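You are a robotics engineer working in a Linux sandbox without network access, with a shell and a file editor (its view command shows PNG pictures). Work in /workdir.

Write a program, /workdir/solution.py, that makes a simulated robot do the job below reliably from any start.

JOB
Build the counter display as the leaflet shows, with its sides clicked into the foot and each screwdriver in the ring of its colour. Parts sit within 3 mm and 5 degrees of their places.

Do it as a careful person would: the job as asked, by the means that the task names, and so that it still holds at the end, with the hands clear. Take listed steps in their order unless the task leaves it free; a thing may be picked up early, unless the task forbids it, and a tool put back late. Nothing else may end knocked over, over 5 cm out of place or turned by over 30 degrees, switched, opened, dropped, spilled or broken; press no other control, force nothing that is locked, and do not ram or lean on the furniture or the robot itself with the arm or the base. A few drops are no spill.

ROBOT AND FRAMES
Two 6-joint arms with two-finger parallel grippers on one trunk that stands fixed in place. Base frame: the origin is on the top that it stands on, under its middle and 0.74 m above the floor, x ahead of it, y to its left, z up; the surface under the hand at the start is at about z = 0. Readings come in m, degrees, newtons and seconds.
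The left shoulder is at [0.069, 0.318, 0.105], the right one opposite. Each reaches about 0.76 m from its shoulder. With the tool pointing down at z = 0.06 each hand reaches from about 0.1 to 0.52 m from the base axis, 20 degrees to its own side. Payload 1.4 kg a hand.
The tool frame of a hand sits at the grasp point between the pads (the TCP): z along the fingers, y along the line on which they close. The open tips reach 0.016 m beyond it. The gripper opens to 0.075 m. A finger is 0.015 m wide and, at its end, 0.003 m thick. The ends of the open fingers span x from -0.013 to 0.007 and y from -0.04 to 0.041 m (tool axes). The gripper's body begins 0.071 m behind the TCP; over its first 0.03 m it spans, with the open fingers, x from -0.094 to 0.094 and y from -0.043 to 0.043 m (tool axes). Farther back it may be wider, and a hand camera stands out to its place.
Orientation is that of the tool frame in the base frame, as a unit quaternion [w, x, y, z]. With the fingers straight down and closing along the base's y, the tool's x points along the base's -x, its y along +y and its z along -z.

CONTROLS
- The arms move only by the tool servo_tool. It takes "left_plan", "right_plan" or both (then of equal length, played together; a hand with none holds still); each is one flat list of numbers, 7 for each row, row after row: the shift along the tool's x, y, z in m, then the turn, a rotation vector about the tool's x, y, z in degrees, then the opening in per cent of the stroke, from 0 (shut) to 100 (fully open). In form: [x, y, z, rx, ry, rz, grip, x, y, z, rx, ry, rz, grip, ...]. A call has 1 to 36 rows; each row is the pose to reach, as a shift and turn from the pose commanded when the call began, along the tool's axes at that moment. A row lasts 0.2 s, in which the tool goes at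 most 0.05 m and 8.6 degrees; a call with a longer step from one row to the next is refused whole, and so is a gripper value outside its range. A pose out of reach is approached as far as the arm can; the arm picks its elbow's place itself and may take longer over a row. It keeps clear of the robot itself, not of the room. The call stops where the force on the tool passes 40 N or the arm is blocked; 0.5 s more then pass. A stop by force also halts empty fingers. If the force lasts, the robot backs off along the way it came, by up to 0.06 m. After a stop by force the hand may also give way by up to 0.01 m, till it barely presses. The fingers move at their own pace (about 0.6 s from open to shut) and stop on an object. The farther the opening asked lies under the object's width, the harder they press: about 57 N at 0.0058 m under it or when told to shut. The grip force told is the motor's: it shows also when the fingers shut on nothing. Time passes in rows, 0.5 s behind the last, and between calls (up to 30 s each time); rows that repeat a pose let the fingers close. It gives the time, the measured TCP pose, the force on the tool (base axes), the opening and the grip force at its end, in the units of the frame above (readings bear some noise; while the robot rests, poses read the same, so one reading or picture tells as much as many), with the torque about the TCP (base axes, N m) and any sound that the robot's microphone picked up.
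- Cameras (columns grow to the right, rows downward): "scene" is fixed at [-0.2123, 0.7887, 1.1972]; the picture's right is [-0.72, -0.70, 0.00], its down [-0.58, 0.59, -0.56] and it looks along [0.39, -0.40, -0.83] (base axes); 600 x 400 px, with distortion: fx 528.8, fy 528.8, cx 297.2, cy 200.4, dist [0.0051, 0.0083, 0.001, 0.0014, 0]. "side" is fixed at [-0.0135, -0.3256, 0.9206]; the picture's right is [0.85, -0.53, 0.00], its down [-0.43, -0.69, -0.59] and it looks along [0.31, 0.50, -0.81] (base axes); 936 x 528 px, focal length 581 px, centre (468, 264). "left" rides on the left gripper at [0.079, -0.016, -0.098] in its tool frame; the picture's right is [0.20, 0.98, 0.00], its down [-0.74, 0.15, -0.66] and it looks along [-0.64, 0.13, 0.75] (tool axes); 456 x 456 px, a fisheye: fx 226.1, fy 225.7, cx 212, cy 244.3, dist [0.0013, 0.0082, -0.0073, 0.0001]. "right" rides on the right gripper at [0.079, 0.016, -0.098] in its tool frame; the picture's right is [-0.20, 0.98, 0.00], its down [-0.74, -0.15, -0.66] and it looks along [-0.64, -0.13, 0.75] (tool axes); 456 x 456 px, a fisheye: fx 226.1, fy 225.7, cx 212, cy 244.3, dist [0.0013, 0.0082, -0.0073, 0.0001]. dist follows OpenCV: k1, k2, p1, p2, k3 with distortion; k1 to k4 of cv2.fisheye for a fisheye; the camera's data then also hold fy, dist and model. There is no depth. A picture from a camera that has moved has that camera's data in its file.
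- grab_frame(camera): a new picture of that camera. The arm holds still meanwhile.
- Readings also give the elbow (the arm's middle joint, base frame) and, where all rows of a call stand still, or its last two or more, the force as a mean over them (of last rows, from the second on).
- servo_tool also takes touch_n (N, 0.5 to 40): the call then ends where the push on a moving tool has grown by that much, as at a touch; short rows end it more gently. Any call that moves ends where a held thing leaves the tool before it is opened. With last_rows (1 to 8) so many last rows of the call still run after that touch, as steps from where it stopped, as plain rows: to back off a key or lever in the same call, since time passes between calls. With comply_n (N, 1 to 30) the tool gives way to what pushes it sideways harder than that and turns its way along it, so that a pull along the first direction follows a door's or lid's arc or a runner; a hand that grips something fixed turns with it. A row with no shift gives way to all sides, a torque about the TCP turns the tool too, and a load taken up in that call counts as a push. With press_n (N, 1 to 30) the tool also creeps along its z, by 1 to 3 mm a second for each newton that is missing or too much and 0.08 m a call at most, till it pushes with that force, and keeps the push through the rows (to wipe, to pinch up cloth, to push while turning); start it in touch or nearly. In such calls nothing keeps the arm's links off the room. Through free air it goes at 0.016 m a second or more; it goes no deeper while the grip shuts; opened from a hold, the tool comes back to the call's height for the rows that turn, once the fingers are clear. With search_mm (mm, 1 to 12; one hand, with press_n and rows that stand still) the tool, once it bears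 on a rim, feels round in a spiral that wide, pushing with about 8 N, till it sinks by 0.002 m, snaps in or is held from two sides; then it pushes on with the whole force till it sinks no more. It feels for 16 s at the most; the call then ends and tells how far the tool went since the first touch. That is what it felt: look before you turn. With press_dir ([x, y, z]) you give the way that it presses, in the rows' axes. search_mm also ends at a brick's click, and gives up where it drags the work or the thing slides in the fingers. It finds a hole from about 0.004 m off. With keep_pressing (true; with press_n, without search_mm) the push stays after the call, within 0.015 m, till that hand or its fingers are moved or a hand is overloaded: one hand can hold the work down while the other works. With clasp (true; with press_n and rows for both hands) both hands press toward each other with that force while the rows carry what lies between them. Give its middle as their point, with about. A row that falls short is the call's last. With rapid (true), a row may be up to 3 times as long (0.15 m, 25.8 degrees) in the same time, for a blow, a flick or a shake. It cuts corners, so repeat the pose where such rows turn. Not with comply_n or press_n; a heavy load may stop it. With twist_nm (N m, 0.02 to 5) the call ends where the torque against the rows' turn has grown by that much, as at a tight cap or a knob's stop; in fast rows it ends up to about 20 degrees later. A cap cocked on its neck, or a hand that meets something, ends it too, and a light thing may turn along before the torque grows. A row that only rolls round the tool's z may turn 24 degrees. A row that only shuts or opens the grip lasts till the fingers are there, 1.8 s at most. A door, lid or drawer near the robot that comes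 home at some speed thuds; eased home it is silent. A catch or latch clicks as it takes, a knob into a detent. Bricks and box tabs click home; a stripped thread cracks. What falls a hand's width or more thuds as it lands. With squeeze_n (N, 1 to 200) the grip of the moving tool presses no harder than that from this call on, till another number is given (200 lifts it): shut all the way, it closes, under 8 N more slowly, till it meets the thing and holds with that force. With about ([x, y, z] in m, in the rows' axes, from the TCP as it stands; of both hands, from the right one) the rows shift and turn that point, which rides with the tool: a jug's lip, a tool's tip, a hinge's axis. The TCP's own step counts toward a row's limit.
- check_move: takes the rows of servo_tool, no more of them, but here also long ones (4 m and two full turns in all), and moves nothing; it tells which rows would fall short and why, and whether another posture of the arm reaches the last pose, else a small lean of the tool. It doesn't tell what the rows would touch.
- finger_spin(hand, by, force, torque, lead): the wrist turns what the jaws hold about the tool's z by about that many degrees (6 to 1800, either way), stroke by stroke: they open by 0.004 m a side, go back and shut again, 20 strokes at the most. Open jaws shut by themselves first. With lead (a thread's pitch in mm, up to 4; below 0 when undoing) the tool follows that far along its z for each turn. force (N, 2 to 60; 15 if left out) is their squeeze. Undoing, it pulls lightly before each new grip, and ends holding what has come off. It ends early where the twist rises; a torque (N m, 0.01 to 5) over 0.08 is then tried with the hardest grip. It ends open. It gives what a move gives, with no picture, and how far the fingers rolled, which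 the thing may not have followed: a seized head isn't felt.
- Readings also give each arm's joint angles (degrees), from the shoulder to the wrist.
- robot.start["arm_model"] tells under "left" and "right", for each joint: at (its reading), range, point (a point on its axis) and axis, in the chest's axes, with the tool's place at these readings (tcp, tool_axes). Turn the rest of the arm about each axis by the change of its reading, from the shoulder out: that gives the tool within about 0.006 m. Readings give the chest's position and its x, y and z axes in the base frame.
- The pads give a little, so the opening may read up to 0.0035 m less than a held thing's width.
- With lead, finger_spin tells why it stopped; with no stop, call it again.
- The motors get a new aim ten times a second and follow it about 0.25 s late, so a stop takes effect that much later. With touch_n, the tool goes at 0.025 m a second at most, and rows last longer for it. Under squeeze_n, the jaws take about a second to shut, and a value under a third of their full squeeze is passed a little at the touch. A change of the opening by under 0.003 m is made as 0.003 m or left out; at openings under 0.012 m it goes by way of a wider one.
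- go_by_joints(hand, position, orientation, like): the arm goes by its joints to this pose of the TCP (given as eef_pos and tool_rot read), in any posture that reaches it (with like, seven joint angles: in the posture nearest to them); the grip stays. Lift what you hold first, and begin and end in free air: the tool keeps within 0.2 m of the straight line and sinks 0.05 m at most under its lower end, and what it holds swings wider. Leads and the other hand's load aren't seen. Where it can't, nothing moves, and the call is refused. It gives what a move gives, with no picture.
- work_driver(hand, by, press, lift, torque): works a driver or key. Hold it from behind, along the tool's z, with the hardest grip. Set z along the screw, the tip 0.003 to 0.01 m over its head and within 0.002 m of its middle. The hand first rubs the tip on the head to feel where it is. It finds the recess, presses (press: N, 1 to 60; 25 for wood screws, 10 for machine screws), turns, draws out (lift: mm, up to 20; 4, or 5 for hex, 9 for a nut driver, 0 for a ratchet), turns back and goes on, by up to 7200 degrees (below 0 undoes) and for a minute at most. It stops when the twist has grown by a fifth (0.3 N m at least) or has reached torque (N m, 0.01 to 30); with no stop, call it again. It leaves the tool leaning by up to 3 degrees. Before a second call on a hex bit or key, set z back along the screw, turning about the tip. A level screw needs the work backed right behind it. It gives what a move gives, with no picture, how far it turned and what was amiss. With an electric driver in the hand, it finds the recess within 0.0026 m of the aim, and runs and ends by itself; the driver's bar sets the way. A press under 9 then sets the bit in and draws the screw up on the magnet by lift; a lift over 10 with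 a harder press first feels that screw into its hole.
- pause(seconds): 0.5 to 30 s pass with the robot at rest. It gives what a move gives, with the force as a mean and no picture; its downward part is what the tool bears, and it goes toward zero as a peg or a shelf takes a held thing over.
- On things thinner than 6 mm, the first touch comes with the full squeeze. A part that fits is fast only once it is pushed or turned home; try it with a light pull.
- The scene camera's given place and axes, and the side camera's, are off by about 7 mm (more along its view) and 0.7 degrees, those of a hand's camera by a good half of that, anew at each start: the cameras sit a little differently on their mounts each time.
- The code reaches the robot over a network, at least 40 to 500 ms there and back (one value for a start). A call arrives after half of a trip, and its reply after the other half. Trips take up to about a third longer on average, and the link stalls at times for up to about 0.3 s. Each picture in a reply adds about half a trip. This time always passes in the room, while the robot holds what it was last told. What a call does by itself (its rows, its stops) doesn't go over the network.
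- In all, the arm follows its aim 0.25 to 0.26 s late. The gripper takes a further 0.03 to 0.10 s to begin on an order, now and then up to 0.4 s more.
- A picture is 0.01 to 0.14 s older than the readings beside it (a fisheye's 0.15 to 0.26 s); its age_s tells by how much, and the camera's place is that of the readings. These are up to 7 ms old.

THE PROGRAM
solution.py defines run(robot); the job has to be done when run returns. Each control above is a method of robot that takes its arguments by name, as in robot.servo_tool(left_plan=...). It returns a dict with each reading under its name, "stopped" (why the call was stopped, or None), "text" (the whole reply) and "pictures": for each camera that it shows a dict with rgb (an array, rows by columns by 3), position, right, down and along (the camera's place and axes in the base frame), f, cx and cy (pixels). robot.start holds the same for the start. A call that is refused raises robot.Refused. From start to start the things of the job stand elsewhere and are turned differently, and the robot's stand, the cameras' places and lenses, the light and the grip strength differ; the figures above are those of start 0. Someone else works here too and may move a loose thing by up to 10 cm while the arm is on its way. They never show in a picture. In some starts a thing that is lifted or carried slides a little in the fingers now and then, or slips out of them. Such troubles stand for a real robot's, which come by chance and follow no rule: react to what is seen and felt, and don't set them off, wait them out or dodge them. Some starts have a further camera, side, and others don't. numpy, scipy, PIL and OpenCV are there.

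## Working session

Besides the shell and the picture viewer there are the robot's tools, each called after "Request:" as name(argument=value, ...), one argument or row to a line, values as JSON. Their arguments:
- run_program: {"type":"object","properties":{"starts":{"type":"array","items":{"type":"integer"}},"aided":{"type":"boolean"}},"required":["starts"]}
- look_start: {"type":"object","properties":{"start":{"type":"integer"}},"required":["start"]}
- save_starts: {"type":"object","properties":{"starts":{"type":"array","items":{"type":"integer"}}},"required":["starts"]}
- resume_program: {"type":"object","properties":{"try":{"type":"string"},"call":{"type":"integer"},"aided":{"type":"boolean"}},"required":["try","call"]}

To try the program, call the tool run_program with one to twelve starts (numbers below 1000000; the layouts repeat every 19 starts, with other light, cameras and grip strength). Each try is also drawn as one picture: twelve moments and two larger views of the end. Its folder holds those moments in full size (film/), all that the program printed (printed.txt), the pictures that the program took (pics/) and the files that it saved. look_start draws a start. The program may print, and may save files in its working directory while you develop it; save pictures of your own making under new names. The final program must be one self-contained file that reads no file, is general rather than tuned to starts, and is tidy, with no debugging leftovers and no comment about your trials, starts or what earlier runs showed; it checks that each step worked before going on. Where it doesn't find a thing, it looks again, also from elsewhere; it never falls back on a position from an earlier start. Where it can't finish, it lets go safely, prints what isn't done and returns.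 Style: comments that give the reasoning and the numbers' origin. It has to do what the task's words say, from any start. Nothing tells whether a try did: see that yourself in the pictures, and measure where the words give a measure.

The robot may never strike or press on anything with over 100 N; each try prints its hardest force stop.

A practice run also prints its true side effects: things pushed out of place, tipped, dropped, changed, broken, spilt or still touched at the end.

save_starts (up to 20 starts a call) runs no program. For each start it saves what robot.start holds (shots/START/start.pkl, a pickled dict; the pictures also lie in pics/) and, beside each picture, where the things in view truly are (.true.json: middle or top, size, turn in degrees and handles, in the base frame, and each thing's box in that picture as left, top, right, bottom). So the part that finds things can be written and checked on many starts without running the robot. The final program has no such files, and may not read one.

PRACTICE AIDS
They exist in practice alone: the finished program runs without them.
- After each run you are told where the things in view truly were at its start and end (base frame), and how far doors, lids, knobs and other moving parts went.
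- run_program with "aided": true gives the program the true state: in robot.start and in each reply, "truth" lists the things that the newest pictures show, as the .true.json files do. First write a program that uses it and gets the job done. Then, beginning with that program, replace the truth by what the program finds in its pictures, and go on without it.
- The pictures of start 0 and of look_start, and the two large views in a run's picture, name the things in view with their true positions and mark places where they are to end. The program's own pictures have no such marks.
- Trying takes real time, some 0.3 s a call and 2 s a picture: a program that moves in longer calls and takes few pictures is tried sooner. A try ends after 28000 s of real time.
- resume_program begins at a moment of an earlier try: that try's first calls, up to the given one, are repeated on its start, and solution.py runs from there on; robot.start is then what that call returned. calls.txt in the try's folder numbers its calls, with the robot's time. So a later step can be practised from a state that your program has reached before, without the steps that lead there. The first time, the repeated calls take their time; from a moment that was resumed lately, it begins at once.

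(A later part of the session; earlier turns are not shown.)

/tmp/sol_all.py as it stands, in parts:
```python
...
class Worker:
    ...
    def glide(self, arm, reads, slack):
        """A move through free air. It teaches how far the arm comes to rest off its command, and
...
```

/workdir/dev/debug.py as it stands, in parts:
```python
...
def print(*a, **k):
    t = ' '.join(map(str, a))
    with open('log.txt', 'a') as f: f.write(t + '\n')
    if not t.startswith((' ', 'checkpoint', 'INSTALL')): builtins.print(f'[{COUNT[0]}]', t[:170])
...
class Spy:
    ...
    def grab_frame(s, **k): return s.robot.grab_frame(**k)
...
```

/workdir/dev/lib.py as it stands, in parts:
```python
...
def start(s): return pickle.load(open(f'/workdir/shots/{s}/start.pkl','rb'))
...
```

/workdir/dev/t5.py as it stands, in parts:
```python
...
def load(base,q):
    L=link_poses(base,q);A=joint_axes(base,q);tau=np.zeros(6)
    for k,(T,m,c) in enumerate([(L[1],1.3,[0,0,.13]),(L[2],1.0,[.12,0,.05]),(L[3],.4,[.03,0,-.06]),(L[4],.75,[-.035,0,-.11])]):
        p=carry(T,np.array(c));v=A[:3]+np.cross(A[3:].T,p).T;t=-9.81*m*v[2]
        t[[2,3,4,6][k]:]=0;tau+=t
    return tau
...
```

```bash
cd /workdir; awk '$1>=215' runs/051_start103/glide.txt | cut -c1-260 | head -40; sed -n 215,260p runs/051_start103/calls.txt | cut -c1-200; cat dev/debug.py | head -150
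```

```text
216.00 1.00 3.70 9.00 0.00 0.82 0.12 1.24 54.09 -14.67 118.21 4.99 5.69 -41.10 54.09 -14.67 118.21 4.99 5.69 -41.10 53.71 -14.22 118.14 4.01 4.87 -41.47 53.67 -14.00 117.53 4.60 4.93 -41.61 -1.90 -0.80 -1.40
217.00 1.00 0.89 9.00 0.00 0.63 1.59 2.55 53.67 -14.00 117.53 4.60 4.93 -41.61 53.69 -14.09 117.77 4.36 4.90 -41.55 53.71 -14.22 118.14 4.01 4.86 -41.47 53.87 -14.00 117.75 3.77 5.10 -41.48 -0.20 0.50 1.20
218.00 1.00 1.60 9.00 0.00 0.64 1.88 1.65 53.87 -14.00 117.75 3.77 5.10 -41.48 53.79 -14.11 117.94 3.89 4.99 -41.48 53.71 -14.22 118.14 4.01 4.85 -41.47 53.90 -13.95 117.92 3.55 5.14 -41.47 0.60 1.10 0.60
219.00 1.00 1.39 9.00 0.00 0.64 0.77 -0.95 53.90 -13.95 117.92 3.55 5.14 -41.47 53.82 -14.07 118.02 3.76 5.01 -41.47 53.71 -14.22 118.14 4.01 4.85 -41.47 53.53 -14.10 118.37 3.50 4.40 -41.48 -0.50 1.60 0.90
222.00 0.00 79.82 20.00 0.00 1.73 -0.42 1.96 -14.72 -7.82 98.79 43.29 20.24 -77.65 -14.87 -7.73 98.65 43.95 19.46 -77.56 -7.79 -12.27 88.02 60.94 24.51 -71.71 -7.44 -12.81 89.04 59.20 25.38 -72.19 -0.50 -1.10 -1.10
224.00 0.00 495.61 10.00 0.00 -0.07 1.99 2.34 -7.44 -12.81 89.04 59.20 25.38 -72.19 -7.44 -12.81 89.04 59.20 25.38 -72.19 70.00 -35.00 105.00 55.00 -0.00 -0.00 71.38 -34.61 104.47 54.90 2.00 0.65 0.60 0.20 1.50
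225.00 1.00 278.08 10.00 0.00 14.33 -9.11 -1.06 53.56 -14.03 118.34 3.84 4.49 -41.50 53.61 -14.16 118.26 3.74 4.60 -41.48 46.64 50.05 42.80 -5.30 -54.40 5.81 45.40 49.35 43.20 -3.34 -53.02 4.80 1.10 -3.90 0.80
227.00 1.00 29.23 10.00 1.00 12.21 -7.12 15.05 45.40 49.35 43.20 -3.34 -53.02 4.80 45.40 49.35 43.20 -3.34 -53.02 4.80 46.62 48.85 50.83 -12.47 -54.67 6.14 45.47 48.48 49.39 -12.58 -54.20 5.84 3.20 -5.10 2.10
231.00 1.00 16.99 10.00 1.00 11.50 -5.31 -2.51 45.22 48.88 48.99 -13.02 -54.44 6.31 45.47 48.48 49.39 -12.58 -54.20 5.84 46.58 50.11 42.83 -5.74 -54.72 6.15 45.52 50.46 42.82 -6.10 -54.49 6.53 1.30 -6.60 -1.50
235.00 1.00 12.91 10.00 1.00 12.00 -4.91 -2.31 45.37 51.08 41.75 -5.70 -54.64 6.80 45.52 50.46 42.82 -6.10 -54.49 6.53 46.58 50.12 42.83 -5.74 -54.72 6.15 45.49 50.90 41.99 -5.74 -54.64 6.67 0.10 -6.70 -0.20
239.00 1.00 13.17 10.00 1.00 11.90 -5.21 -2.41 45.30 51.82 40.16 -4.70 -54.94 6.81 45.49 50.90 41.99 -5.74 -54.64 6.67 46.58 50.12 42.83 -5.74 -54.72 6.15 45.45 50.86 42.19 -6.09 -54.91 6.47 1.50 -6.90 0.10
243.00 1.00 13.21 10.00 1.00 11.80 -5.01 -2.41 45.31 51.44 41.33 -5.95 -55.09 6.76 45.45 50.86 42.19 -6.09 -54.91 6.47 46.58 50.12 42.83 -5.74 -54.72 6.16 45.48 50.88 42.10 -5.91 -54.82 6.44 3.90 -4.90 1.20
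247.00 1.00 13.04 10.00 1.00 11.50 -5.21 -1.91 45.35 51.71 40.38 -4.89 -54.95 6.69 45.48 50.88 42.10 -5.91 -54.82 6.44 46.58 50.12 42.83 -5.74 -54.72 6.16 45.48 50.88 41.93 -5.66 -54.88 6.44 4.60 -2.10 0.90
251.00 1.00 12.77 10.00 1.00 11.40 -4.71 -1.81 45.39 51.66 40.29 -4.63 -55.09 6.31 45.48 50.88 41.93 -5.66 -54.88 6.44 46.58 50.12 42.83 -5.74 -54.72 6.16 45.52 51.10 41.43 -5.27 -54.90 6.30 3.90 -3.60 0.80
254.00 1.00 12.47 10.00 0.00 -6.10 6.79 -1.11 45.35 51.77 40.40 -5.21 -55.18 6.88 45.52 51.10 41.43 -5.27 -54.90 6.30 46.58 50.12 42.83 -5.74 -54.72 6.16 47.38 50.75 42.68 -7.31 -54.73 6.33 2.80 2.50 0.80
256.00 1.00 25.06 10.00 1.00 -10.28 4.89 -11.56 47.38 50.75 42.68 -7.31 -54.73 6.33 47.23 50.62 42.72 -7.02 -54.73 6.30 46.61 48.85 50.83 -12.49 -54.68 6.15 47.35 49.95 50.50 -11.76 -56.24 6.72 2.10 3.00 0.50
258.00 1.00 365.12 10.00 0.00 -2.20 4.16 -9.10 47.89 49.82 50.76 -11.19 -57.11 7.01 47.35 49.95 50.50 -11.76 -56.24 6.72 66.65 0.57 114.28 -25.50 27.24 -95.03 66.35 0.20 114.79 -23.49 24.52 -93.89 1.30 0.70 -0.50
262.00 0.00 420.50 10.00 0.00 1.53 0.95 0.73 71.36 -34.57 104.48 54.99 1.75 0.67 71.38 -34.61 104.47 54.90 2.00 0.65 38.26 -50.26 154.21 -41.72 68.40 -106.27 38.09 -50.74 153.80 -39.66 67.51 -104.86 0.30 0.70 0.80
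267.00 0.00 416.48 10.00 0.00 3.63 1.29 -2.06 38.09 -50.74 153.80 -39.66 67.51 -104.86 38.09 -50.74 153.80 -39.66 67.51 -104.86 70.00 -35.00 105.00 55.00 -0.00 -0.00 69.66 -34.73 105.43 54.38 0.48 -0.12 0.10 -0.30 -1.10
268.00 1.00 231.74 10.00 0.00 -3.46 -3.14 -2.96 66.43 0.17 114.91 -23.63 24.67 -93.98 66.35 0.20 114.79 -23.49 24.52 -93.89 33.69 -0.89 71.07 59.64 -21.24 -54.25 33.70 -2.18 73.03 59.03 -20.92 -53.87 -0.20 0.70 -3.00
272.00 0.00 556.64 10.00 0.00 1.39 0.34 -1.39 69.66 -34.70 105.34 54.43 0.48 -0.12 69.66 -34.73 105.43 54.38 0.48 -0.12 -15.14 -2.49 67.60 73.26 27.59 -95.78 -15.06 -2.32 67.68 73.24 27.50 -96.00 0.70 0.40 0.80
276.00 0.00 52.26 9.00 0.00 -1.05 0.34 0.06 -15.06 -2.32 67.68 73.24 27.50 -96.00 -15.06 -2.32 67.68 73.24 27.50 -96.00 -19.22 -2.84 80.30 58.46 27.30 -99.81 -19.21 -2.87 80.16 58.88 27.35 -99.80 0.80 0.50 1.30
278.00 0.00 59.84 9.00 0.00 -1.57 -0.50 3.20 -19.21 -2.87 80.16 58.88 27.35 -99.80 -19.21 -2.87 80.16 58.88 27.35 -99.80 -24.45 0.28 87.74 45.87 23.71 -104.37 -24.57 0.25 87.07 46.48 23.80 -104.18 -0.30 0.50 0.50
279.00 0.00 3.68 9.00 0.00 -0.10 -0.52 -1.65 -24.57 0.25 87.07 46.48 23.80 -104.18 -24.57 0.25 87.07 46.48 23.80 -104.18 -24.38 0.29 87.66 45.98 23.67 -104.33 -24.45 0.29 88.00 45.75 23.69 -104.53 0.10 0.20 1.20
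281.00 0.00 2.57 9.00 0.00 1.19 -0.38 -2.59 -24.45 0.29 88.00 45.75 23.69 -104.53 -24.42 0.29 87.86 45.84 23.68 -104.45 -24.66 0.18 87.13 46.70 22.74 -104.53 -24.56 0.38 87.53 46.19 22.97 -104.44 -1.10 1.00 -1.50
282.00 0.00 1.62 9.00 0.00 1.48 -0.21 -1.19 -24.56 0.38 87.53 46.19 22.97 -104.44 -24.60 0.29 87.36 46.41 22.87 -104.48 -24.65 0.18 87.12 46.70 22.74 -104.52 -24.52 0.37 87.32 46.28 22.98 -104.61 1.10 -0.60 0.90
283.00 0.00 1.03 9.00 0.00 1.27 -0.42 -1.29 -24.52 0.37 87.32 46.28 22.98 -104.61 -24.58 0.28 87.23 46.47 22.87 -104.57 -24.65 0.18 87.12 46.70 22.74 -104.52 -24.57 0.34 87.37 46.24 22.94 -104.65 0.20 0.50 -0.80
284.00 0.00 0.98 9.00 0.00 0.67 0.38 -0.99 -24.57 0.34 87.37 46.24 22.94 -104.65 -24.61 0.26 87.25 46.46 22.85 -104.59 -24.65 0.18 87.12 46.70 22.74 -104.52 -24.55 0.27 87.19 46.66 22.79 -104.52 -0.60 0.50 -1.10
287.00 1.00 80.97 20.00 0.00 0.65 0.47 6.92 33.71 -2.50 72.90 58.40 -21.03 -53.78 33.70 -2.18 73.03 59.03 -20.92 -53.87 26.52 -6.02 62.34 74.53 -26.78 -58.52 26.31 -7.15 63.26 72.41 -27.19 -58.12 0.40 0.60 0.00
290.00 1.00 420.43 10.00 0.00 1.21 -1.31 1.44 26.31 -7.15 63.26 72.41 -27.19 -58.12 26.31 -7.15 63.26 72.41 -27.19 -58.12 -45.00 -35.00 105.00 55.00 0.00 0.00 -45.32 -34.23 104.14 55.39 -0.65 -0.69 0.20 -0.70 3.00
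291.00 0.00 247.76 10.00 0.00 -2.88 2.73 -2.86 -24.62 0.15 87.48 46.44 22.64 -104.54 -24.60 0.23 87.16 46.68 22.76 -104.52 -49.80 16.37 74.68 71.98 -16.87 -54.88 -49.85 16.05 75.61 72.21 -16.93 -55.51 -2.50 1.60 0.20
292.00 0.00 21.61 10.00 0.00 1.51 -2.00 1.26 -49.85 16.05 75.61 72.21 -16.93 -55.51 -49.85 16.05 75.61 72.21 -16.93 -55.51 -49.76 15.36 81.53 65.91 -16.94 -54.82 -49.82 16.04 80.36 66.45 -17.03 -54.74 0.90 -1.00 -0.50
294.00 1.00 449.36 10.00 0.00 2.34 -1.11 -0.46 -45.35 -34.26 104.18 55.38 -0.67 -0.71 -45.32 -34.23 104.14 55.39 -0.65 -0.69 15.38 -13.63 124.78 40.42 -60.09 -44.13 15.13 -13.65 124.88 39.86 -59.77 -43.76 0.70 0.10 1.40
297.00 0.00 16.29 9.00 0.00 0.68 0.17 -1.85 -49.85 16.01 80.45 66.40 -17.04 -54.76 -49.82 16.04 80.36 66.45 -17.03 -54.74 -49.89 15.59 84.56 63.05 -16.79 -55.03 -49.93 15.93 84.51 63.03 -17.05 -54.81 1.40 -3.00 0.10
300.00 0.00 2.51 9.00 0.00 0.38 0.48 -2.62 -49.93 15.93 84.51 63.03 -17.05 -54.81 -49.92 15.90 84.51 63.04 -17.03 -54.83 -50.11 16.29 83.39 64.15 -17.29 -54.93 -49.93 15.90 84.55 63.03 -17.05 -54.81 -0.50 -0.70 0.20
301.00 0.00 1.51 9.00 0.00 0.68 -0.42 2.98 -49.93 15.90 84.55 63.03 -17.05 -54.81 -50.01 16.07 84.04 63.52 -17.16 -54.86 -50.11 16.29 83.39 64.15 -17.29 -54.93 -49.99 16.04 83.12 64.15 -17.07 -54.73 -0.90 1.10 0.10
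302.00 0.00 1.66 9.00 0.00 0.03 -0.60 2.97 -49.99 16.04 83.12 64.15 -17.07 -54.73 -50.05 16.16 83.25 64.15 -17.17 -54.82 -50.12 16.29 83.40 64.14 -17.29 -54.93 -50.10 15.98 83.20 64.16 -17.10 -54.84 0.50 -1.00 0.50
303.00 0.00 1.64 9.00 0.00 -0.77 0.40 0.07 -50.10 15.98 83.20 64.16 -17.10 -54.84 -50.11 16.12 83.29 64.15 -17.19 -54.88 -50.12 16.29 83.40 64.14 -17.29 -54.93 -50.11 15.88 83.94 63.78 -17.16 -54.89 -1.50 3.10 -0.10
306.00 0.00 0.22 9.00 0.00 -0.42 -0.61 0.06 -50.17 15.99 83.74 63.80 -17.10 -54.94 -50.13 16.27 83.42 64.13 -17.30 -54.92 -50.11 16.29 83.39 64.12 -17.30 -54.88 -50.16 16.14 83.61 63.87 -17.17 -54.93 -0.40 2.60 0.30
309.00 0.00 2.03 9.00 0.00 -0.35 -0.42 0.60 -50.16 16.14 83.61 63.87 -17.17 -54.93 -50.13 16.21 83.50 63.99 -17.23 -54.91 -50.04 16.04 83.86 63.66 -17.09 -55.43 -50.19 16.04 83.74 63.72 -17.23 -55.17 0.10 0.70 0.30
215 536.1 s grab_frame
216 538.1 s servo_tool
217 539.5 s servo_tool
218 540.9 s servo_tool
219 542.3 s servo_tool
220 544.0 s servo_tool
221 545.4 s servo_tool
222 548.0 s servo_tool
223 548.3 s grab_frame
224 556.4 s servo_tool
225 561.4 s servo_tool
226 563.2 s servo_tool
227 564.8 s servo_tool
228 566.2 s servo_tool
229 567.6 s servo_tool
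230 569.0 s servo_tool
231 570.6 s servo_tool
232 572.0 s servo_tool
233 573.4 s servo_tool
234 574.9 s servo_tool
235 576.5 s servo_tool
236 577.9 s servo_tool
237 579.3 s servo_tool
238 580.8 s servo_tool
239 582.4 s servo_tool
240 583.8 s servo_tool
241 585.1 s servo_tool
242 586.6 s servo_tool
243 588.3 s servo_tool
244 589.8 s servo_tool
245 591.2 s servo_tool
246 592.7 s servo_tool
247 594.3 s servo_tool
248 595.7 s servo_tool
249 597.1 s servo_tool
250 598.6 s servo_tool
251 600.2 s servo_tool
252 601.5 s servo_tool
253 602.9 s servo_tool
254 604.4 s servo_tool
255 606.2 s servo_tool
256 607.8 s servo_tool
257 618.0 s servo_tool
258 620.0 s servo_tool
259 620.3 s grab_frame
260 624.1 s servo_tool


# ---- development only ----
import pickle, time, sys
np.set_printoptions(precision=2, suppress=True, linewidth=200)
import builtins
def print(*a, **k):
    t = ' '.join(map(str, a))
    with open('log.txt', 'a') as f: f.write(t + '\n')
    if not t.startswith((' ', 'checkpoint', 'INSTALL')): builtins.print(f'[{COUNT[0]}]', t[:170])
def mmdeg(T): return to_step(T) * [1e3, 1e3, 1e3, 57.3, 57.3, 57.3]
def draw(picture, sights, scale=2, gamma=.8):
    im = (255 * (picture.data['rgb'] / 255.) ** gamma).astype('uint8')[..., ::-1]
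    im = cv2.resize(im, None, fx=scale, fy=scale, interpolation=cv2.INTER_CUBIC)
    eye = picture.camera.place()
    for s in sights:
        px, _ = s.project(eye)
        ok = (np.abs(((s.found - px) * s.normals).sum(1)) < 1.2) & (s.clear > .2)
        for p, o in zip(px, ok):
            q = ((p + .5) * scale - 1).round().astype(int)
            if 0 <= q[0] < im.shape[1] - 1 and 0 <= q[1] < im.shape[0] - 1: im[q[1]:q[1] + 2, q[0]:q[0] + 2] = (0, 255, 0) if o else (0, 0, 255)
    return im
def short(n): return n.replace('-hole rail', '').replace(' driver', '').replace(' side', '')
_look, _snap, _play = Worker.look, Worker.snap, Worker.play
COUNT = [0, 0]
def snap(self, name):
    COUNT[1] += 1
    return _snap(self, name)
def look(self, name, picture=None):
    picture = picture or self.snap(name)
    before = picture.camera.place(); saved = self.world.save()
    out = _look(self, name, picture)
    COUNT[0] += 1
    print(f'  look {COUNT[0]} {name} c{COUNT[1]} t{LAST[0]["time"]:.0f}', mmdeg(inverse(before) @ picture.camera.place()).round(1),
          ' '.join(f'{short(t.name)}:{s.support:.2f}/{s.worth.sum():.0f}' for t, s in out[1].items()), flush=True)
    if SAVE:
        cv2.imwrite(f'look{COUNT[0]:03d}.jpg', draw(picture, out[1].values()), [cv2.IMWRITE_JPEG_QUALITY, 88])
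        plain = ([{k: (('node', self.world.nodes.index(v)) if isinstance(v, Node) else v) for k, v in d.items() if k not in ('world', 'shape', 'tried')} for d in saved[0]], saved[1].astype('float32'))
        pickle.dump((name, picture.data, plain), open(f'look{COUNT[0]:03d}.pkl', 'wb'))
    return out
LAST = [{'time': 0}]
class Spy:
    def __init__(s, robot): s.robot, s.start, s.Refused = robot, robot.start, robot.Refused
    def grab_frame(s, **k): return s.robot.grab_frame(**k)
    def servo_tool(s, **k):
        COUNT[1] += 1
        r = LAST[0] = s.robot.servo_tool(**k); h = list(k)[0][:-5]
        if r['stopped'] or r.get('heard'): print('   call', COUNT[1], r['stopped'], r.get('heard'), 'F', r[h + '_force'], 'w', r[h + '_width'])
        return r
_init = Worker.__init__
def init(self, robot):
    if hasattr(robot, 'Refused'): pickle.dump(dict(robot.start), open('start.pkl', 'wb'))
    _init(self, Spy(robot) if hasattr(robot, 'Refused') else robot)
Worker.__init__ = init
def force(arm): return np.array(LAST[0][arm.name + '_force'])
_find = World.find
def find(self, picture, thing, low, high, mark=0):
    out = _find(self, picture, thing, low, high, mark)
    if out > mark: print('     found', short(thing.name), round(out, 2), (thing.place()[:3, 3] * 1e3).round())
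    return out
World.find = find
Worker.look, Worker.snap = look, snap
SAVE = True
def show(self):
    for t in self.things.values():
        if t.pose is None: print('  ', t.name, 'MISSING'); continue
        p = t.place(); J = adjoint(inverse(p)) @ t.slope(); sd = np.sqrt(np.diag(J @ self.world.cover @ J.T)) * [1e3, 1e3, 1e3, 57, 57, 57]
        print('  ', short(t.name), (p[:3, 3] * 1e3).round(0), round(float(heading(-p[:3, 2] if t.name in DRIVERS else p[:3, 0]))), sd.round(1))
    for a in self.arms.values(): print('  ', a.name, np.degrees(a.errors[:12]), a.errors[12:] * [1e3, 1e3, 1e3, 57, 57, 57])
def checkpoint(self, name):
    saved = self.world.save()
    plain = ([{k: (('node', self.world.nodes.index(v)) if isinstance(v, Node) else v) for k, v in d.items() if k not in ('world', 'shape', 'tried')} for d in saved[0]], saved[1])
    pickle.dump((plain, self.grips, self.world.breadth), open(name + '.ck', 'wb')); print('checkpoint', name, 'call', COUNT[1], 'time', LAST[0]['time'])
def revive(world, plain):
    world.restore(([{k: (world.nodes[v[1]] if isinstance(v, tuple) and v[0] == 'node' else v) for k, v in d.items()} for d in plain[0]], plain[1].astype(float)))
def resume(cls, robot, run, name):
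    import glob
    d = sorted(glob.glob(f'/workdir/runs/{run}*'), key=len)[0]
    class R: pass
    r = R(); r.start = pickle.load(open(f'{d}/start.pkl', 'rb'))
    self = cls(r); self.robot = Spy(robot); pickle.dump(r.start, open('start.pkl', 'wb'))
    plain, self.grips, self.world.breadth = pickle.load(open(f'{d}/{name}.ck', 'rb')); revive(self.world, plain)
    return self
def wrapm(cls, name, before=None, after=None):
    old = getattr(cls, name)
    def new(self, *a, **k):
        if before: before(self, *a)
        out = old(self, *a, **k)
        if after: after(self, out, *a)
        return out
    new.__name__ = name; setattr(cls, name, new)
def holdtext(h): return f'at {(h[:3,3]*1e3).round(0)} z {h[:3,2]} x {h[:3,0]}'
wrapm(Planner, 'pick', None, lambda s, o: print(' PICK', s.thing.name, o[0].name, holdtext(o[1])))
wrapm(Planner, 'meeting', None, lambda s, o, *a: print(' MEET', o[0].round(), holdtext(o[1])))
wrapm(Handler, 'lay_down', lambda s, t, sp, h: print(' LAY', t.name, sp[:3, 3]))
wrapm(Handler, 'search', lambda s, t: print(' SEARCH', t.name))
def _cl(s, o, arm, t, hold, holds): s.hold0 = hold; print('   clamp w', arm.width, mmdeg(t.pose @ hold).round(1))
wrapm(Handler, 'clamp', None, _cl)
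wrapm(Handler, 'inspect', None, lambda s, o, arm, *a: print('     in hand w', arm.width, mmdeg(s.held(arm).pose @ getattr(s, 'hold0', inverse(s.held(arm).pose))).round(1)))
wrapm(World, 'refit', None, lambda s, o, S, *a: o and print('     refit', S[0].thing.name))
SEAT = [None]
def seattext(): return str((SEAT[0].offsets() * 1e3).ravel().round(1)) + ' rot ' + str(mmdeg(inverse(SEAT[0].goal) @ inverse(SEAT[0].base.place()) @ SEAT[0].part.place())[3:].round(1))
wrapm(Builder, 'insert', lambda s, seat: SEAT.__setitem__(0, seat))
def _in(s, seat): SEAT[0] = seat; print('INSTALL', seat.part.name, 't', LAST[0]['time'], 'call', COUNT[1])
def _done(s, o, seat): print(' DONE', seat.part.name, seattext()); checkpoint(s, short(seat.part.name))
wrapm(Builder, 'install', _in, _done)
wrapm(Worker, 'bear', None, lambda s, o, arm, tool, *f: SEAT[0] and SEAT[0].part.pose is not None and print('     bear', f, seattext(), 'F', force(arm)))
wrapm(Builder, 'face_front', None, lambda s, o: (show(s), checkpoint(s, 'front')))
wrapm(Builder, 'post', None, lambda s, o, seat: checkpoint(s, short(seat.part.name) + '_above'))
wrapm(Builder, 'sight_in', None, lambda s, o, seat: print('     seen', seattext()))
wrapm(Builder, 'confirm', None, lambda s, o, seat, *a: print('     confirm', seattext()))
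wrapm(Builder, 'press', lambda s, *a: print(' PRESS', a[1]))
wrapm(Builder, 'review', lambda s: print(' REVIEW'))
wrapm(Builder, 'release', lambda s, seat: checkpoint(s, short(seat.part.name) + '_in'))
wrapm(World, 'find_near', None, lambda s, o, p, t, *a: o and t.name == 'foot' and print(' FOOT MOVED'))
wrapm(Builder, 'slide', lambda s, way: print(' SLIDE', [(*(p[:2,3]*1e3).round().tolist(), round(heading(p[:3,0]))) for p in way[[0,3,-4,-1]]]), lambda s, o, way: print(' SLID', s.things['foot'].place()[:2,3]*1e3, heading(s.things['foot'].place()[:3,0])))
wrapm(Handler, 'examine', None, lambda s, o, arms, t, *a: t.name == 'foot' and print('     foot', t.place()[:2,3]*1e3, heading(t.place()[:3,0]).round(1), 'w', arms[0].width))
wrapm(Builder, 'drag', None, lambda s, o, arm, pose, hold: print('     drag', mmdeg(inverse(pose) @ arm.place() @ inverse(hold)).round(1), round(s.friction, 1), force(arm)))
wrapm(Builder, 'outlook', None, lambda s, o, *a: print(' OUTLOOK', round(o, 2)))
wrapm(Builder, 'set_foot', None, lambda s, o: checkpoint(s, 'foot'))

_glide = Worker.glide
def glide(self, arm, reads, slack):
    far, turned = gap(np.array([arm.aim, *reads[:-1]]), np.array(reads)); way = np.maximum(far, 0.003 * turned).sum()
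    q0, aim0, rec = arm.read_joints, arm.aim, []
    def spy(a, r, *b, **k):
        _play(self, a, r, *b, **k); rec.append((arm.read, arm.read_joints, force(arm)))
    self.play = spy
    try: _glide(self, arm, reads, slack)
    finally:
        del self.play
        if rec:
            with open('glide.txt', 'a') as f:
                f.write(' '.join(f'{v:.2f}' for v in [COUNT[1], arm.name == 'right', way * 1e3, slack * 1e3, len(rec) - 1, *((rec[0][0] - reads[-1])[:3, 3] * 1e3), *q0, *solve_joints(arm.base, aim0)[0], *solve_joints(arm.base, reads[-1])[0], *rec[0][1], *rec[0][2]]) + '\n')
Worker.glide = glide
```

View /workdir/runs/051_start103/film.png

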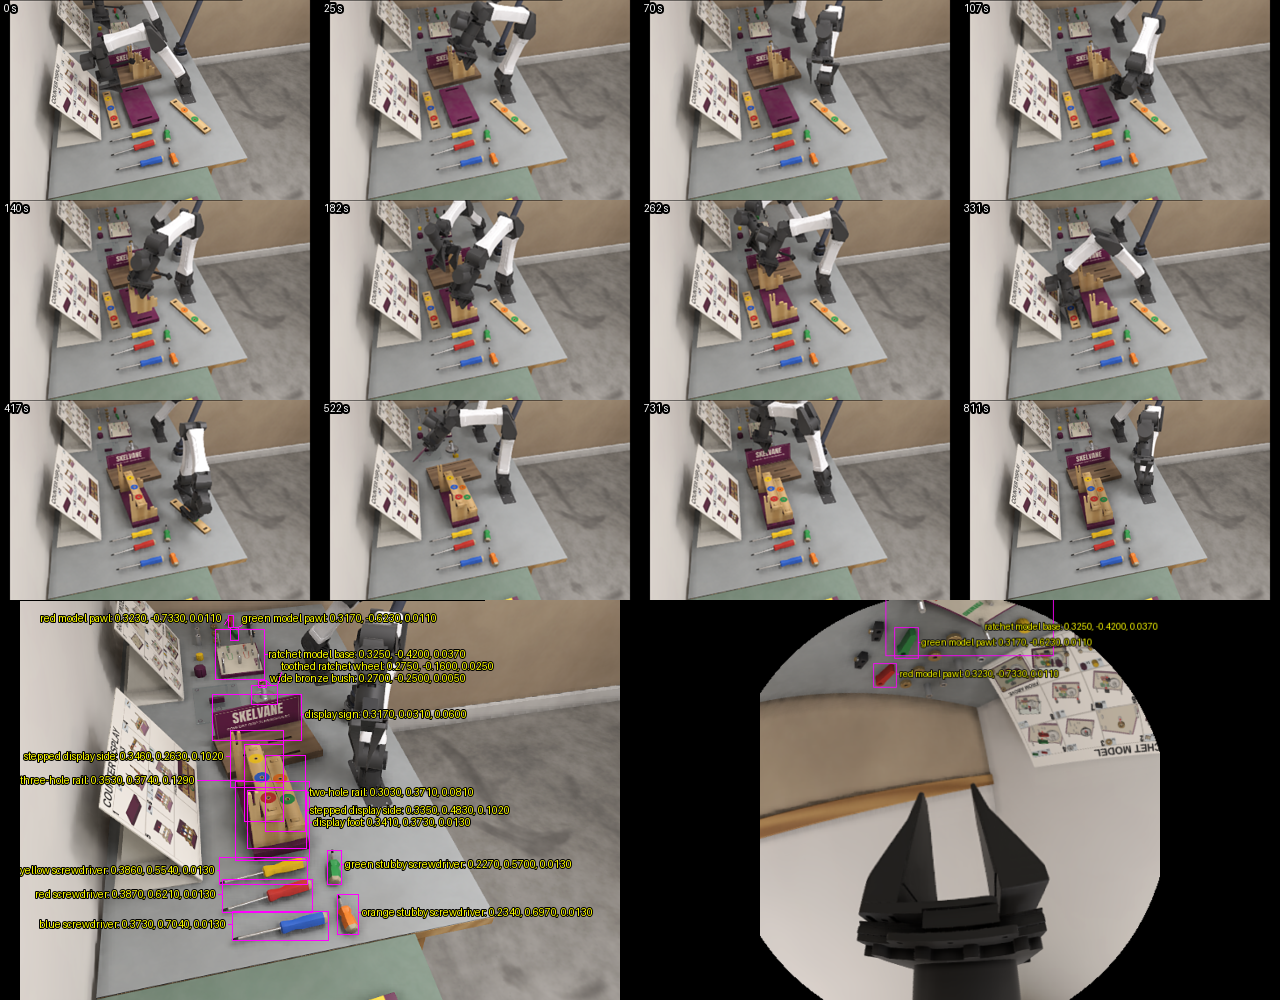

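```bash
cd /workdir; cat > dev/t94.py <<'E'
import glob, numpy as np
np.set_printoptions(precision=1, suppress=True, linewidth=200)
for d in sorted(glob.glob('runs/*/glide.txt')):
    g = np.loadtxt(d, ndmin=2)
    for i, r in enumerate(g):
        if r[4] > 0:
            print(d.split('/')[1], int(r[0]), 'LR'[int(r[1])], 'way', int(r[2]), 'short', r[5:8], 'aim', r[20:26].round(), 'dq', r[26:32] - r[20:26], 'F', r[32:35])
E
python3 dev/t94.py
```

```text
046_start90 67 L way 49 short [-21.6   6.5 -36.2] aim [-17. -22. 128.  30. -12. -11.] dq [ 0.   2.4  2.7  3.5 -0.3 -1.2] F [ -1.3  -1.2 -10.9]
046_start90 70 L way 42 short [-17.2   4.1 -29.5] aim [-17. -19. 120.  45. -14. -14.] dq [-0.2  2.8  2.2  2.6 -0.2 -0.8] F [ -1.6   0.6 -11.1]
046_start90 80 L way 59 short [ -9.1   6.4 -18.4] aim [-17. -21. 124.  33. -12. -11.] dq [ 0.   2.5 -0.2  3.4 -1.2  0.2] F [  1.1   0.  -10.8]
046_start90 97 L way 438 short [ -16.8  -32.3 -113.9] aim [ 70. -35. 105.  55.  -0.  -0.] dq [12.2 -2.2 19.3  0.5 12.5 -6. ] F [  0.6  -0.5 -14.6]
046_start90 100 L way 70 short [ 58.3 -20.3 -33.8] aim [ 79. -40. 135.  56.  17. -19.] dq [-12.2  -5.5  14.8 -17.2   4.  -20.4] F [-2.   1.8  1. ]
046_start90 107 L way 416 short [-33.5 -27.4 -58.3] aim [ 70. -35. 105.  55.  -0.  -0.] dq [ 1.8  1.5  4.3 10.4 -3.9  5.1] F [  0.6  -0.8 -14.1]
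046_start90 113 L way 157 short [-33.3 -26.6 -57.7] aim [ 70. -35. 105.  55.  -0.  -0.] dq [ 1.9  1.6  4.2 10.2 -3.8  5.5] F [ -1.1   0.6 -14.1]
046_start90 119 L way 159 short [-33.5 -27.5 -60.2] aim [ 70. -35. 105.  55.  -0.  -0.] dq [ 2.   1.5  4.6 10.2 -3.6  5.5] F [  1.    0.1 -15.1]
046_start90 125 L way 158 short [-33.1 -26.3 -59.1] aim [ 70. -35. 105.  55.  -0.  -0.] dq [ 1.8  1.7  4.4 10.1 -3.9  5.2] F [  1.    0.6 -13.4]
046_start90 131 L way 158 short [-33.1 -25.8 -60.5] aim [ 70. -35. 105.  55.  -0.  -0.] dq [ 1.6  1.7  4.7  9.8 -4.2  5.1] F [ -0.6   0.7 -15.4]
046_start90 137 L way 159 short [-32.6 -25.9 -58.9] aim [ 70. -35. 105.  55.  -0.  -0.] dq [ 1.7  1.6  4.5  9.9 -4.   5.2] F [  0.3  -0.1 -13.1]
046_start90 143 L way 160 short [-32.9 -27.2 -58.7] aim [ 70. -35. 105.  55.  -0.  -0.] dq [ 1.6  1.6  4.3 10.3 -4.1  5.2] F [ -0.9   0.5 -15.5]
046_start90 149 L way 159 short [-32.7 -26.9 -59.6] aim [ 70. -35. 105.  55.  -0.  -0.] dq [ 1.4  1.5  4.6 10.  -4.2  5.2] F [ -0.6   0.3 -15.6]
051_start100 242 R way 41 short [  1.9   2.2 -29.1] aim [ 36.  14. 114. -57. -50.  14.] dq [ 0.1  1.7  1.1  2.3 -0.1 -1.5] F [ 0.   0.1 -4.9]
051_start100 246 R way 49 short [  2.6   3.4 -34.5] aim [ 36.  12. 108. -43. -50.  12.] dq [ 0.3  2.   1.3  2.6 -0.2 -3.2] F [ 0.6  1.3 -6.1]
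051_start100 250 R way 49 short [  3.4   4.1 -35. ] aim [ 36.  11. 101. -29. -51.   7.] dq [ 0.4  2.   1.3  2.6  0.5 -3.5] F [ 1.7  0.5 -6.2]
051_start100 254 R way 49 short [  1.    4.9 -34.8] aim [ 37.  12.  92. -15. -50.   2.] dq [ 0.8  1.7  1.6  2.8  0.9 -3.5] F [-2.8  0.6 -5.6]
051_start100 258 R way 49 short [  1.3   6.3 -34.6] aim [ 38.  14.  82.   0. -49.  -3.] dq [ 1.   1.7  1.6  2.3  1.4 -3.2] F [-2.5  1.4 -7.1]
051_start100 262 R way 48 short [  3.1   7.4 -34.9] aim [ 39.  18.  69.  16. -48.  -7.] dq [ 1.   2.2  1.   2.5  1.6 -3.2] F [-1.7  1.3 -6.4]
051_start100 266 R way 48 short [  3.    8.4 -35.7] aim [ 40.  26.  49.  33. -46. -11.] dq [ 1.   1.9  1.9  1.4  1.6 -2.9] F [-2.9  0.4 -7.8]
051_start100 282 R way 97 short [-20.6  15.8 -28.9] aim [ 24. -33. 125.   2. -36. -57.] dq [ 1.6  0.   2.   3.3 -5.   0.8] F [-3.8  5.9 -8.8]
051_start100 286 R way 136 short [-25.4  22.7 -38.2] aim [ 25. -24.  89.  40. -22. -65.] dq [ 2.8 -0.6  3.1  4.7 -5.1  1.9] F [-1.2  3.8 -5.6]
051_start100 290 R way 62 short [-28.   17.1 -22. ] aim [ 24. -29. 108.  27. -31. -61.] dq [ 2.4 -0.8  1.3  4.8 -5.  -0.8] F [-1.9  2.4  0.2]
051_start101 268 R way 18 short [  1.8   3.5 -13. ] aim [ 48.  40.  59. -12. -43.   2.] dq [ 0.1  1.3 -0.3  0.5  0.2  0.3] F [4.3 4.  0.2]
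051_start102 264 R way 29 short [ -1.9  -4.6 -16.7] aim [  72.   36.   83.   36.   22. -107.] dq [-0.   1.3  0.7  0.2 -0.3 -0.1] F [ 0.5  0.5 -1.6]
051_start103 227 R way 29 short [12.2 -7.1 15.1] aim [ 47.  49.  51. -12. -55.   6.] dq [-1.1 -0.4 -1.4 -0.1  0.5 -0.3] F [ 3.2 -5.1  2.1]
051_start103 231 R way 16 short [11.5 -5.3 -2.5] aim [ 47.  50.  43.  -6. -55.   6.] dq [-1.1  0.4 -0.  -0.4  0.2  0.4] F [ 1.3 -6.6 -1.5]
051_start103 235 R way 12 short [12.  -4.9 -2.3] aim [ 47.  50.  43.  -6. -55.   6.] dq [-1.1  0.8 -0.8  0.   0.1  0.5] F [ 0.1 -6.7 -0.2]
051_start103 239 R way 13 short [11.9 -5.2 -2.4] aim [ 47.  50.  43.  -6. -55.   6.] dq [-1.1  0.7 -0.6 -0.3 -0.2  0.3] F [ 1.5 -6.9  0.1]
051_start103 243 R way 13 short [11.8 -5.  -2.4] aim [ 47.  50.  43.  -6. -55.   6.] dq [-1.1  0.8 -0.7 -0.2 -0.1  0.3] F [ 3.9 -4.9  1.2]
051_start103 247 R way 13 short [11.5 -5.2 -1.9] aim [ 47.  50.  43.  -6. -55.   6.] dq [-1.1  0.8 -0.9  0.1 -0.2  0.3] F [ 4.6 -2.1  0.9]
051_start103 251 R way 12 short [11.4 -4.7 -1.8] aim [ 47.  50.  43.  -6. -55.   6.] dq [-1.1  1.  -1.4  0.5 -0.2  0.1] F [ 3.9 -3.6  0.8]
051_start103 256 R way 25 short [-10.3   4.9 -11.6] aim [ 47.  49.  51. -12. -55.   6.] dq [ 0.7  1.1 -0.3  0.7 -1.6  0.6] F [2.1 3.  0.5]
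051_start104 400 R way 28 short [-1.2  1.9 28.1] aim [ 77. -33. 162.   3.   5. -13.] dq [-0.1 -1.7 -7.5 11.  -0.2  1.6] F [-0.3  1.  -0.3]
051_start104 404 R way 49 short [-0.4  1.7 28.6] aim [ 72. -31. 156.   8.   3. -15.] dq [-0.1 -0.4 -7.9 10.4 -0.1  1.1] F [0.2 1.  0.2]
```

Request:
save_starts(
  starts=[100,103],
)

```text
shots/100: start.pkl, pics/000_scene.true.json, pics/000_right.true.json, pics/000_left.true.json, pics/000_side.true.json
shots/103: start.pkl, pics/000_scene.true.json, pics/000_right.true.json, pics/000_left.true.json, pics/000_side.true.json
```

```bash
cd /workdir; python3 - <<'E'
import json
for s in (100,103):
    t=json.load(open(f'shots/{s}/pics/000_scene.true.json'))
    t = t if isinstance(t,list) else t.get('things',t)
    for x in t:
        if 'display' in str(x.get('name')) or 'leaf' in str(x.get('name')): print(s, {k:v for k,v in x.items() if k!='box'})
E
grep "^  look" runs/051_start103/log.txt | sed -n 60,90p | cut -c1-200; ls runs/051_start103/film
```

```text
100 {'name': 'display foot', 'centre': [0.338, 0.181, 0.013], 'size': [0.26, 0.132, 0.026], 'yaw': -93.0, 'tilt': 0, 'foot_top_z': [0.0, 0.026]}
100 {'name': 'display sign', 'centre': [0.354, -0.192, 0.06], 'size': [0.26, 0.005, 0.11], 'yaw': -5.0, 'tilt': 0, 'foot_top_z': [0.005, 0.115]}
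100 {'name': 'stepped display side', 'centre': [0.327, -0.048, 0.101], 'size': [0.009, 0.124, 0.189], 'yaw': -95.0, 'tilt': 0, 'foot_top_z': [0.006, 0.195]}
100 {'name': 'stepped display side', 'centre': [0.32, -0.118, 0.101], 'size': [0.009, 0.124, 0.189], 'yaw': -95.0, 'tilt': 0, 'foot_top_z': [0.006, 0.195]}
103 {'name': 'display foot', 'centre': [0.324, 0.364, 0.013], 'size': [0.26, 0.132, 0.026], 'yaw': -83.0, 'tilt': 0, 'foot_top_z': [0.0, 0.026]}
103 {'name': 'display sign', 'centre': [0.317, 0.031, 0.06], 'size': [0.26, 0.005, 0.11], 'yaw': 9.0, 'tilt': 0, 'foot_top_z': [0.005, 0.115]}
103 {'name': 'stepped display side', 'centre': [0.256, 0.163, 0.101], 'size': [0.009, 0.124, 0.189], 'yaw': -81.0, 'tilt': 0, 'foot_top_z': [0.006, 0.195]}
103 {'name': 'stepped display side', 'centre': [0.266, 0.094, 0.101], 'size': [0.009, 0.124, 0.189], 'yaw': -81.0, 'tilt': 0, 'foot_top_z': [0.006, 0.195]}
103 {'name': 'display leaflet', 'centre': [0.611, 0.328, 0.133], 'size': [0.42, 0.193, 0.265], 'yaw': -92.0, 'tilt': 0, 'foot_top_z': [0.0, 0.265]}
  look 60 left c181 t458 [ 0.3 -0.5  0.1 -0.1 -0.2 -0. ] foot:0.00/18 green:0.38/8 rest:0.93/59 leaflet:1.00/23 second:0.83/24 three:0.94/147 two:0.96/173 yellow:0.91/10
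  look 61 right c182 t458 [-0.2 -0.3 -0.1 -0.   0.  -0. ] foot:0.71/101 rest:0.89/16 first:0.82/31 second:0.98/70 three:0.96/41 two:0.92/155 blue:0.77/19 red:0.66/10
  look 62 left c187 t467 [ 0.3 -0.3  0.1  0.1 -0.   0.2] red:0.36/9 green:0.42/10 foot:0.62/60 rest:0.91/63 leaflet:1.00/26 first:0.74/24 second:0.85/51 three:0.90/183 two:0.97/222 yellow:0.63/13
  look 63 right c188 t467 [ 0.3 -0.1 -0.   0.  -0.1  0. ] foot:0.58/84 rest:0.83/16 leaflet:0.83/7 first:0.82/37 second:0.92/77 three:0.94/45 two:0.85/168 blue:0.70/15 red:0.63/10
  look 64 left c194 t492 [ 0.4  1.2  0.9 -0.1  0.  -0. ] foot:0.59/91 rest:0.95/70 leaflet:0.99/22 sign:0.88/55 first:0.71/67 second:0.91/119 three:0.79/108 two:0.94/102 yellow:0.71/9
  look 65 left c196 t494 [-0.2  0.2 -0.   0.   0.   0. ] foot:0.60/89 rest:0.95/70 leaflet:0.99/23 sign:0.95/59 first:0.72/65 second:0.92/120 three:0.77/103 two:0.95/99 yellow:0.88/10
  look 66 left c198 t499 [-0.3 -0.3  0.1 -0.1 -0.   0.2] foot:0.57/80 rest:0.96/64 leaflet:0.98/19 sign:0.82/72 first:0.95/17 second:0.94/131 three:0.70/39 two:0.91/66 yellow:0.90/7 red:0.85/7
  look 67 left c202 t505 [ 0.4  0.2  0.4  0.1 -0.1  0. ] foot:0.55/85 rest:0.98/68 leaflet:0.96/15 sign:0.88/77 first:0.83/41 second:0.92/127 three:0.78/82 two:0.93/83 yellow:0.87/7 red:0.78/7
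  look 68 left c202 t505 [-0.1  0.1  0.1  0.   0.  -0. ] foot:0.55/85 rest:0.98/68 leaflet:0.96/15 sign:1.00/80 first:0.83/41 second:0.92/127 three:0.78/84 two:0.94/83 yellow:0.87/7 red:0.78/7
  look 69 left c204 t514 [-0.2  1.1  0.4 -0.  -0.  -0.1] foot:0.44/70 red:0.27/6 rest:0.98/62 leaflet:0.74/30 sign:0.96/80 first:0.90/18 second:0.82/46 three:0.86/59 two:0.89/111 blue:0.48/9
  look 70 left c208 t524 [ 0.1  0.  -0.1 -0.  -0.  -0. ] foot:0.44/70 rest:0.98/62 leaflet:0.74/30 sign:0.97/80 first:0.90/18 second:0.89/46 three:0.90/59 two:0.92/106 blue:0.46/8
  look 71 right c209 t524 [ 1.8 -2.2  0.   0.1  0.1  0.3] foot:0.50/62 rest:0.97/46 leaflet:0.52/44 sign:0.63/68 first:0.83/52 second:0.82/81 three:0.67/68 two:0.82/72 green:0.81/6
  look 72 right c210 t524 [-0.1 -0.3  0.  -0.   0.   0. ] foot:0.56/62 rest:0.95/46 leaflet:0.53/44 sign:0.73/68 first:0.82/52 second:0.84/81 three:0.68/68 two:0.83/72 green:0.75/6
  look 73 right c213 t532 [ 0.1  0.1  0.3 -0.2  0.2  0.2] foot:0.53/61 rest:0.95/35 leaflet:0.47/48 sign:0.73/78 first:0.90/49 second:0.83/90 three:0.67/72 two:0.81/74 green:0.82/7
  look 74 right c215 t536 [-0.   0.4  0.2 -0.1  0.1  0. ] foot:0.64/64 rest:0.94/32 leaflet:0.52/51 sign:0.54/101 first:0.91/46 second:0.82/97 three:0.80/69 two:0.86/71 green:0.60/6
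  look 75 right c223 t548 [-0.4  0.3 -0.4  0.   0.   0. ] leaflet:0.43/53 foot:0.64/65 rest:0.96/31 sign:0.59/67 first:0.87/46 second:0.80/98 three:0.81/67 two:0.87/71 green:0.65/6
  look 76 right c223 t548 [-0.1  0.2 -0.1  0.  -0.  -0. ] leaflet:0.42/53 foot:0.63/65 rest:0.96/31 sign:0.71/55 first:0.87/46 second:0.81/98 three:0.81/67 two:0.87/71 green:0.65/6
  look 77 right c259 t620 [0.2 0.6 0.6 0.1 0.1 0.1] foot:0.35/69 first:0.10/53 second:0.20/93 three:0.22/101 two:0.14/87 rest:0.98/23 leaflet:0.48/57 sign:0.65/55 yellow:0.76/8 blue:0.52/14 red:0.52/1
  look 78 right c259 t620 [ 0.1  0.3  0.1  0.   0.  -0. ] foot:0.54/66 rest:0.98/23 leaflet:0.48/57 sign:0.68/56 first:0.92/54 second:0.78/93 three:0.87/94 two:0.95/84 yellow:0.95/7 blue:0.73/12 red:0
  look 79 right c263 t633 [-0.   0.1  0.2 -0.   0.   0.1] leaflet:0.39/57 foot:0.59/66 rest:0.98/23 sign:0.68/55 first:0.88/54 second:0.79/93 three:0.89/94 two:0.96/84 yellow:0.82/7 blue:0.70/12 red:0
  look 80 left c264 t633 [ 1.5  1.5  0.  -0.1  0.4  0.3] leaflet:0.00/43 sign:0.42/82 foot:0.81/31 rest:0.96/29 first:0.90/9 second:0.83/66 three:0.85/175 two:0.93/61
  look 81 right c264 t633 [-0.1  0.1  0.1 -0.   0.  -0. ] leaflet:0.39/58 foot:0.59/67 rest:0.98/23 sign:0.55/68 first:0.88/54 second:0.80/93 three:0.89/94 two:0.95/84 yellow:0.81/6 blue:0.70/12 red:0
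  look 82 left c264 t633 [0.1 0.  0.2 0.  0.  0. ] leaflet:0.00/43 foot:0.81/31 rest:0.94/30 sign:0.97/72 first:0.90/9 second:0.82/72 three:0.84/175 two:0.91/61
  look 83 left c265 t633 [ 0.1 -0.   0.1  0.   0.   0. ] leaflet:0.00/43 foot:0.81/31 rest:0.97/30 sign:0.93/71 first:0.84/9 second:0.85/72 three:0.85/175 two:0.92/61
  look 84 right c269 t655 [0.4 0.4 1.4 0.1 0.2 0.1] foot:0.49/48 rest:0.79/69 leaflet:0.75/41 sign:0.74/67 first:0.85/36 second:0.91/70 three:0.75/65 two:0.84/58 yellow:0.58/6 green:0.66/7
  look 85 right c273 t665 [-0.1  0.2 -0.1  0.   0.1  0. ] foot:0.48/48 rest:0.81/68 leaflet:0.64/41 sign:0.71/67 first:0.82/36 second:0.91/70 three:0.77/65 two:0.86/58 yellow:0.54/6 green:0.66/7
  look 86 left c274 t665 [-0.1  0.7  0.1 -0.5 -0.1 -0.2] rest:1.00/47 leaflet:0.73/31 sign:0.78/78 green:0.83/6
  look 87 left c275 t665 [-0.   0.2  0.   0.   0.  -0. ] rest:1.00/47 leaflet:0.72/31 sign:0.78/78 green:0.83/6
  look 88 left c277 t671 [-0.7  0.6 -0.2  0.  -0.   0. ] rest:1.00/47 leaflet:0.77/23 sign:0.89/87 two:0.87/9 green:0.49/8
  look 89 left c280 t676 [ 0.2  0.3  0.3  0.  -0.1  0.1] rest:1.00/46 leaflet:0.77/18 sign:0.96/111 two:0.92/26
  look 90 left c288 t687 [ 0.2  0.1  0.1 -0.  -0.  -0.2] rest:0.99/50 leaflet:0.74/16 sign:0.96/76 two:0.90/25
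00_0s.png
01_25s.png
02_70s.png
03_107s.png
04_140s.png
05_182s.png
06_262s.png
07_331s.png
08_417s.png
09_522s.png
10_731s.png
11_811s.png
```

```bash
cd /workdir; cp solution.py /tmp/sol_debug.py; cat > solution.py <<'E'
import cv2
def run(robot):
    for name in ("scene", "side", "right", "left"):
        try:
            r = robot.grab_frame(camera=name)
        except Exception as e:
            print(e); continue
        cv2.imwrite(f"x_{name}.png", r["pictures"][name]["rgb"][..., ::-1])
        for t in r.get("truth", []):
            if name == "scene" and ("display" in t["name"]): print({k: v for k, v in t.items() if k != "box"})
    print(robot.start["text"][:900])
E
```

```text
(no output)
```

Request:
resume_program(
  try="051_start103",
  call=225,
  aided=true,
)

```text
start 103: the program ran to its end; ended at 563 s after 4 calls; force stops 0; side effects: cd sign is still touched; picture: runs/053_start103/film.png
truly, at the start (base frame, m): display foot middle [0.324, 0.364, 0.013], turned -83.0 degrees; display sign middle [0.317, 0.031, 0.06], turned 9.0 degrees; green stubby screwdriver middle [0.227, 0.57, 0.013], turned -10.0 degrees; orange stubby screwdriver middle [0.234, 0.697, 0.013], turned 5.0 degrees; two-hole rail middle [0.092, 0.485, 0.007], turned -66.0 degrees; red screwdriver middle [0.387, 0.621, 0.013], turned 98.0 degrees; blue screwdriver middle [0.373, 0.704, 0.013], turned 93.0 degrees; yellow screwdriver middle [0.386, 0.554, 0.013], turned 95.0 degrees; three-hole rail middle [0.46, 0.356, 0.007], turned -84.0 degrees; stepped display side middle [0.256, 0.163, 0.101], turned -81.0 degrees; stepped display side middle [0.266, 0.094, 0.101], turned -81.0 degrees; clear model cover middle [0.425, -0.17,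 0.012], turned -90.0 degrees; wide bronze bush middle [0.27, -0.25, 0.005], turned -90.0 degrees; ratchet model base middle [0.325, -0.42, 0.037], turned -90.0 degrees; display leaflet middle [0.611, 0.328, 0.133], turned -92.0 degrees; toothed ratchet wheel middle [0.275, -0.16, 0.025], turned -90.0 degrees
truly, at the end (base frame, m): display foot middle [0.324, 0.364, 0.013], turned -83.0 degrees; display sign middle [0.39, 0.358, 0.268], turned 98.0 degrees; green stubby screwdriver middle [0.227, 0.57, 0.013], turned -10.0 degrees; orange stubby screwdriver middle [0.234, 0.697, 0.013], turned 5.0 degrees; two-hole rail middle [0.286, 0.359, 0.081], turned -83.0 degrees; red screwdriver middle [0.387, 0.621, 0.013], turned 98.0 degrees; blue screwdriver middle [0.373, 0.704, 0.013], turned 93.0 degrees; yellow screwdriver middle [0.386, 0.554, 0.013], turned 95.0 degrees; three-hole rail middle [0.336, 0.366, 0.129], turned -83.0 degrees; stepped display side middle [0.31, 0.473, 0.102], turned -83.0 degrees; stepped display side middle [0.338, 0.255, 0.102], turned -83.0 degrees; display leaflet middle [0.611, 0.328, 0.133], turned -92.0 degrees; slotted panel rest middle [0.306, 0.1, 0.013], turned -81.0 degrees; yellow selector cam middle [0.265, -0.073, 0.029], turned -20.0 degrees
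{'name': 'display foot', 'centre': [0.324, 0.364, 0.013], 'size': [0.26, 0.132, 0.026], 'yaw': -83.0, 'tilt': 0, 'foot_top_z': [0.0, 0.026]}
{'name': 'display sign', 'centre': [0.39, 0.358, 0.268], 'size': [0.26, 0.005, 0.11], 'yaw': 98.0, 'tilt': 9, 'foot_top_z': [0.193, 0.343]}
{'name': 'stepped display side', 'centre': [0.31, 0.473, 0.102], 'size': [0.009, 0.124, 0.189], 'yaw': -83.0, 'tilt': 0, 'foot_top_z': [0.007, 0.196]}
{'name': 'stepped display side', 'centre': [0.338, 0.255, 0.102], 'size': [0.009, 0.124, 0.189], 'yaw': -83.0, 'tilt': 0, 'foot_top_z': [0.007, 0.196]}
{'name': 'display leaflet', 'centre': [0.611, 0.328, 0.133], 'size': [0.42, 0.193, 0.265], 'yaw': -92.0, 'tilt': 0, 'foot_top_z': [0.0, 0.265]}
time: 561.4
left_eef_pos: [0.1454, 0.5367, 0.2898]
left_tool_rot: [0.383, -0.506, 0.728, 0.26]
left_force: [-0.2, 1.0, 1.2]
left_mean force: [-0.17, 0.52, 1.18]
left_moment: [0.01, -0.02, -0.03]
left_width: 0.0323
left_grasp_force: 0.1
left_joint angles: [-71.3, -34.5, 0.0, 104.4, 55.0, 88.1, -0.6]
left_elbow: [0.0181, 0.177, 0.323]
right_eef_pos: [0.4127, 0.2501, 0.2849]
right_tool_rot: [0.443, -0.516, 0.479, 0.554]
right_force: [1.7, -3.2, 0.9]
right_mean force: [1.29, -3.11, 0.83]
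right_moment: [-0.35, -0.08, -0.18]
right_width: 0.0042
right_grasp_force: 59.8
right_joint angles: [45.4, 49.5, 0.0, 42.9, -3.1, 36.8, 4.8]
right_elbow: [0.2151, -0.1429, 0.2771]
right joints allow a turn about the tool's z of: [40.0, -120.0]
chest position: [-0.0002, -0.0, 0.105]
chest axes: [[1.0, 0.0, 0.0], [0.0, 1.0, 0.0], [0.0, 0.0, 1.0]]
```

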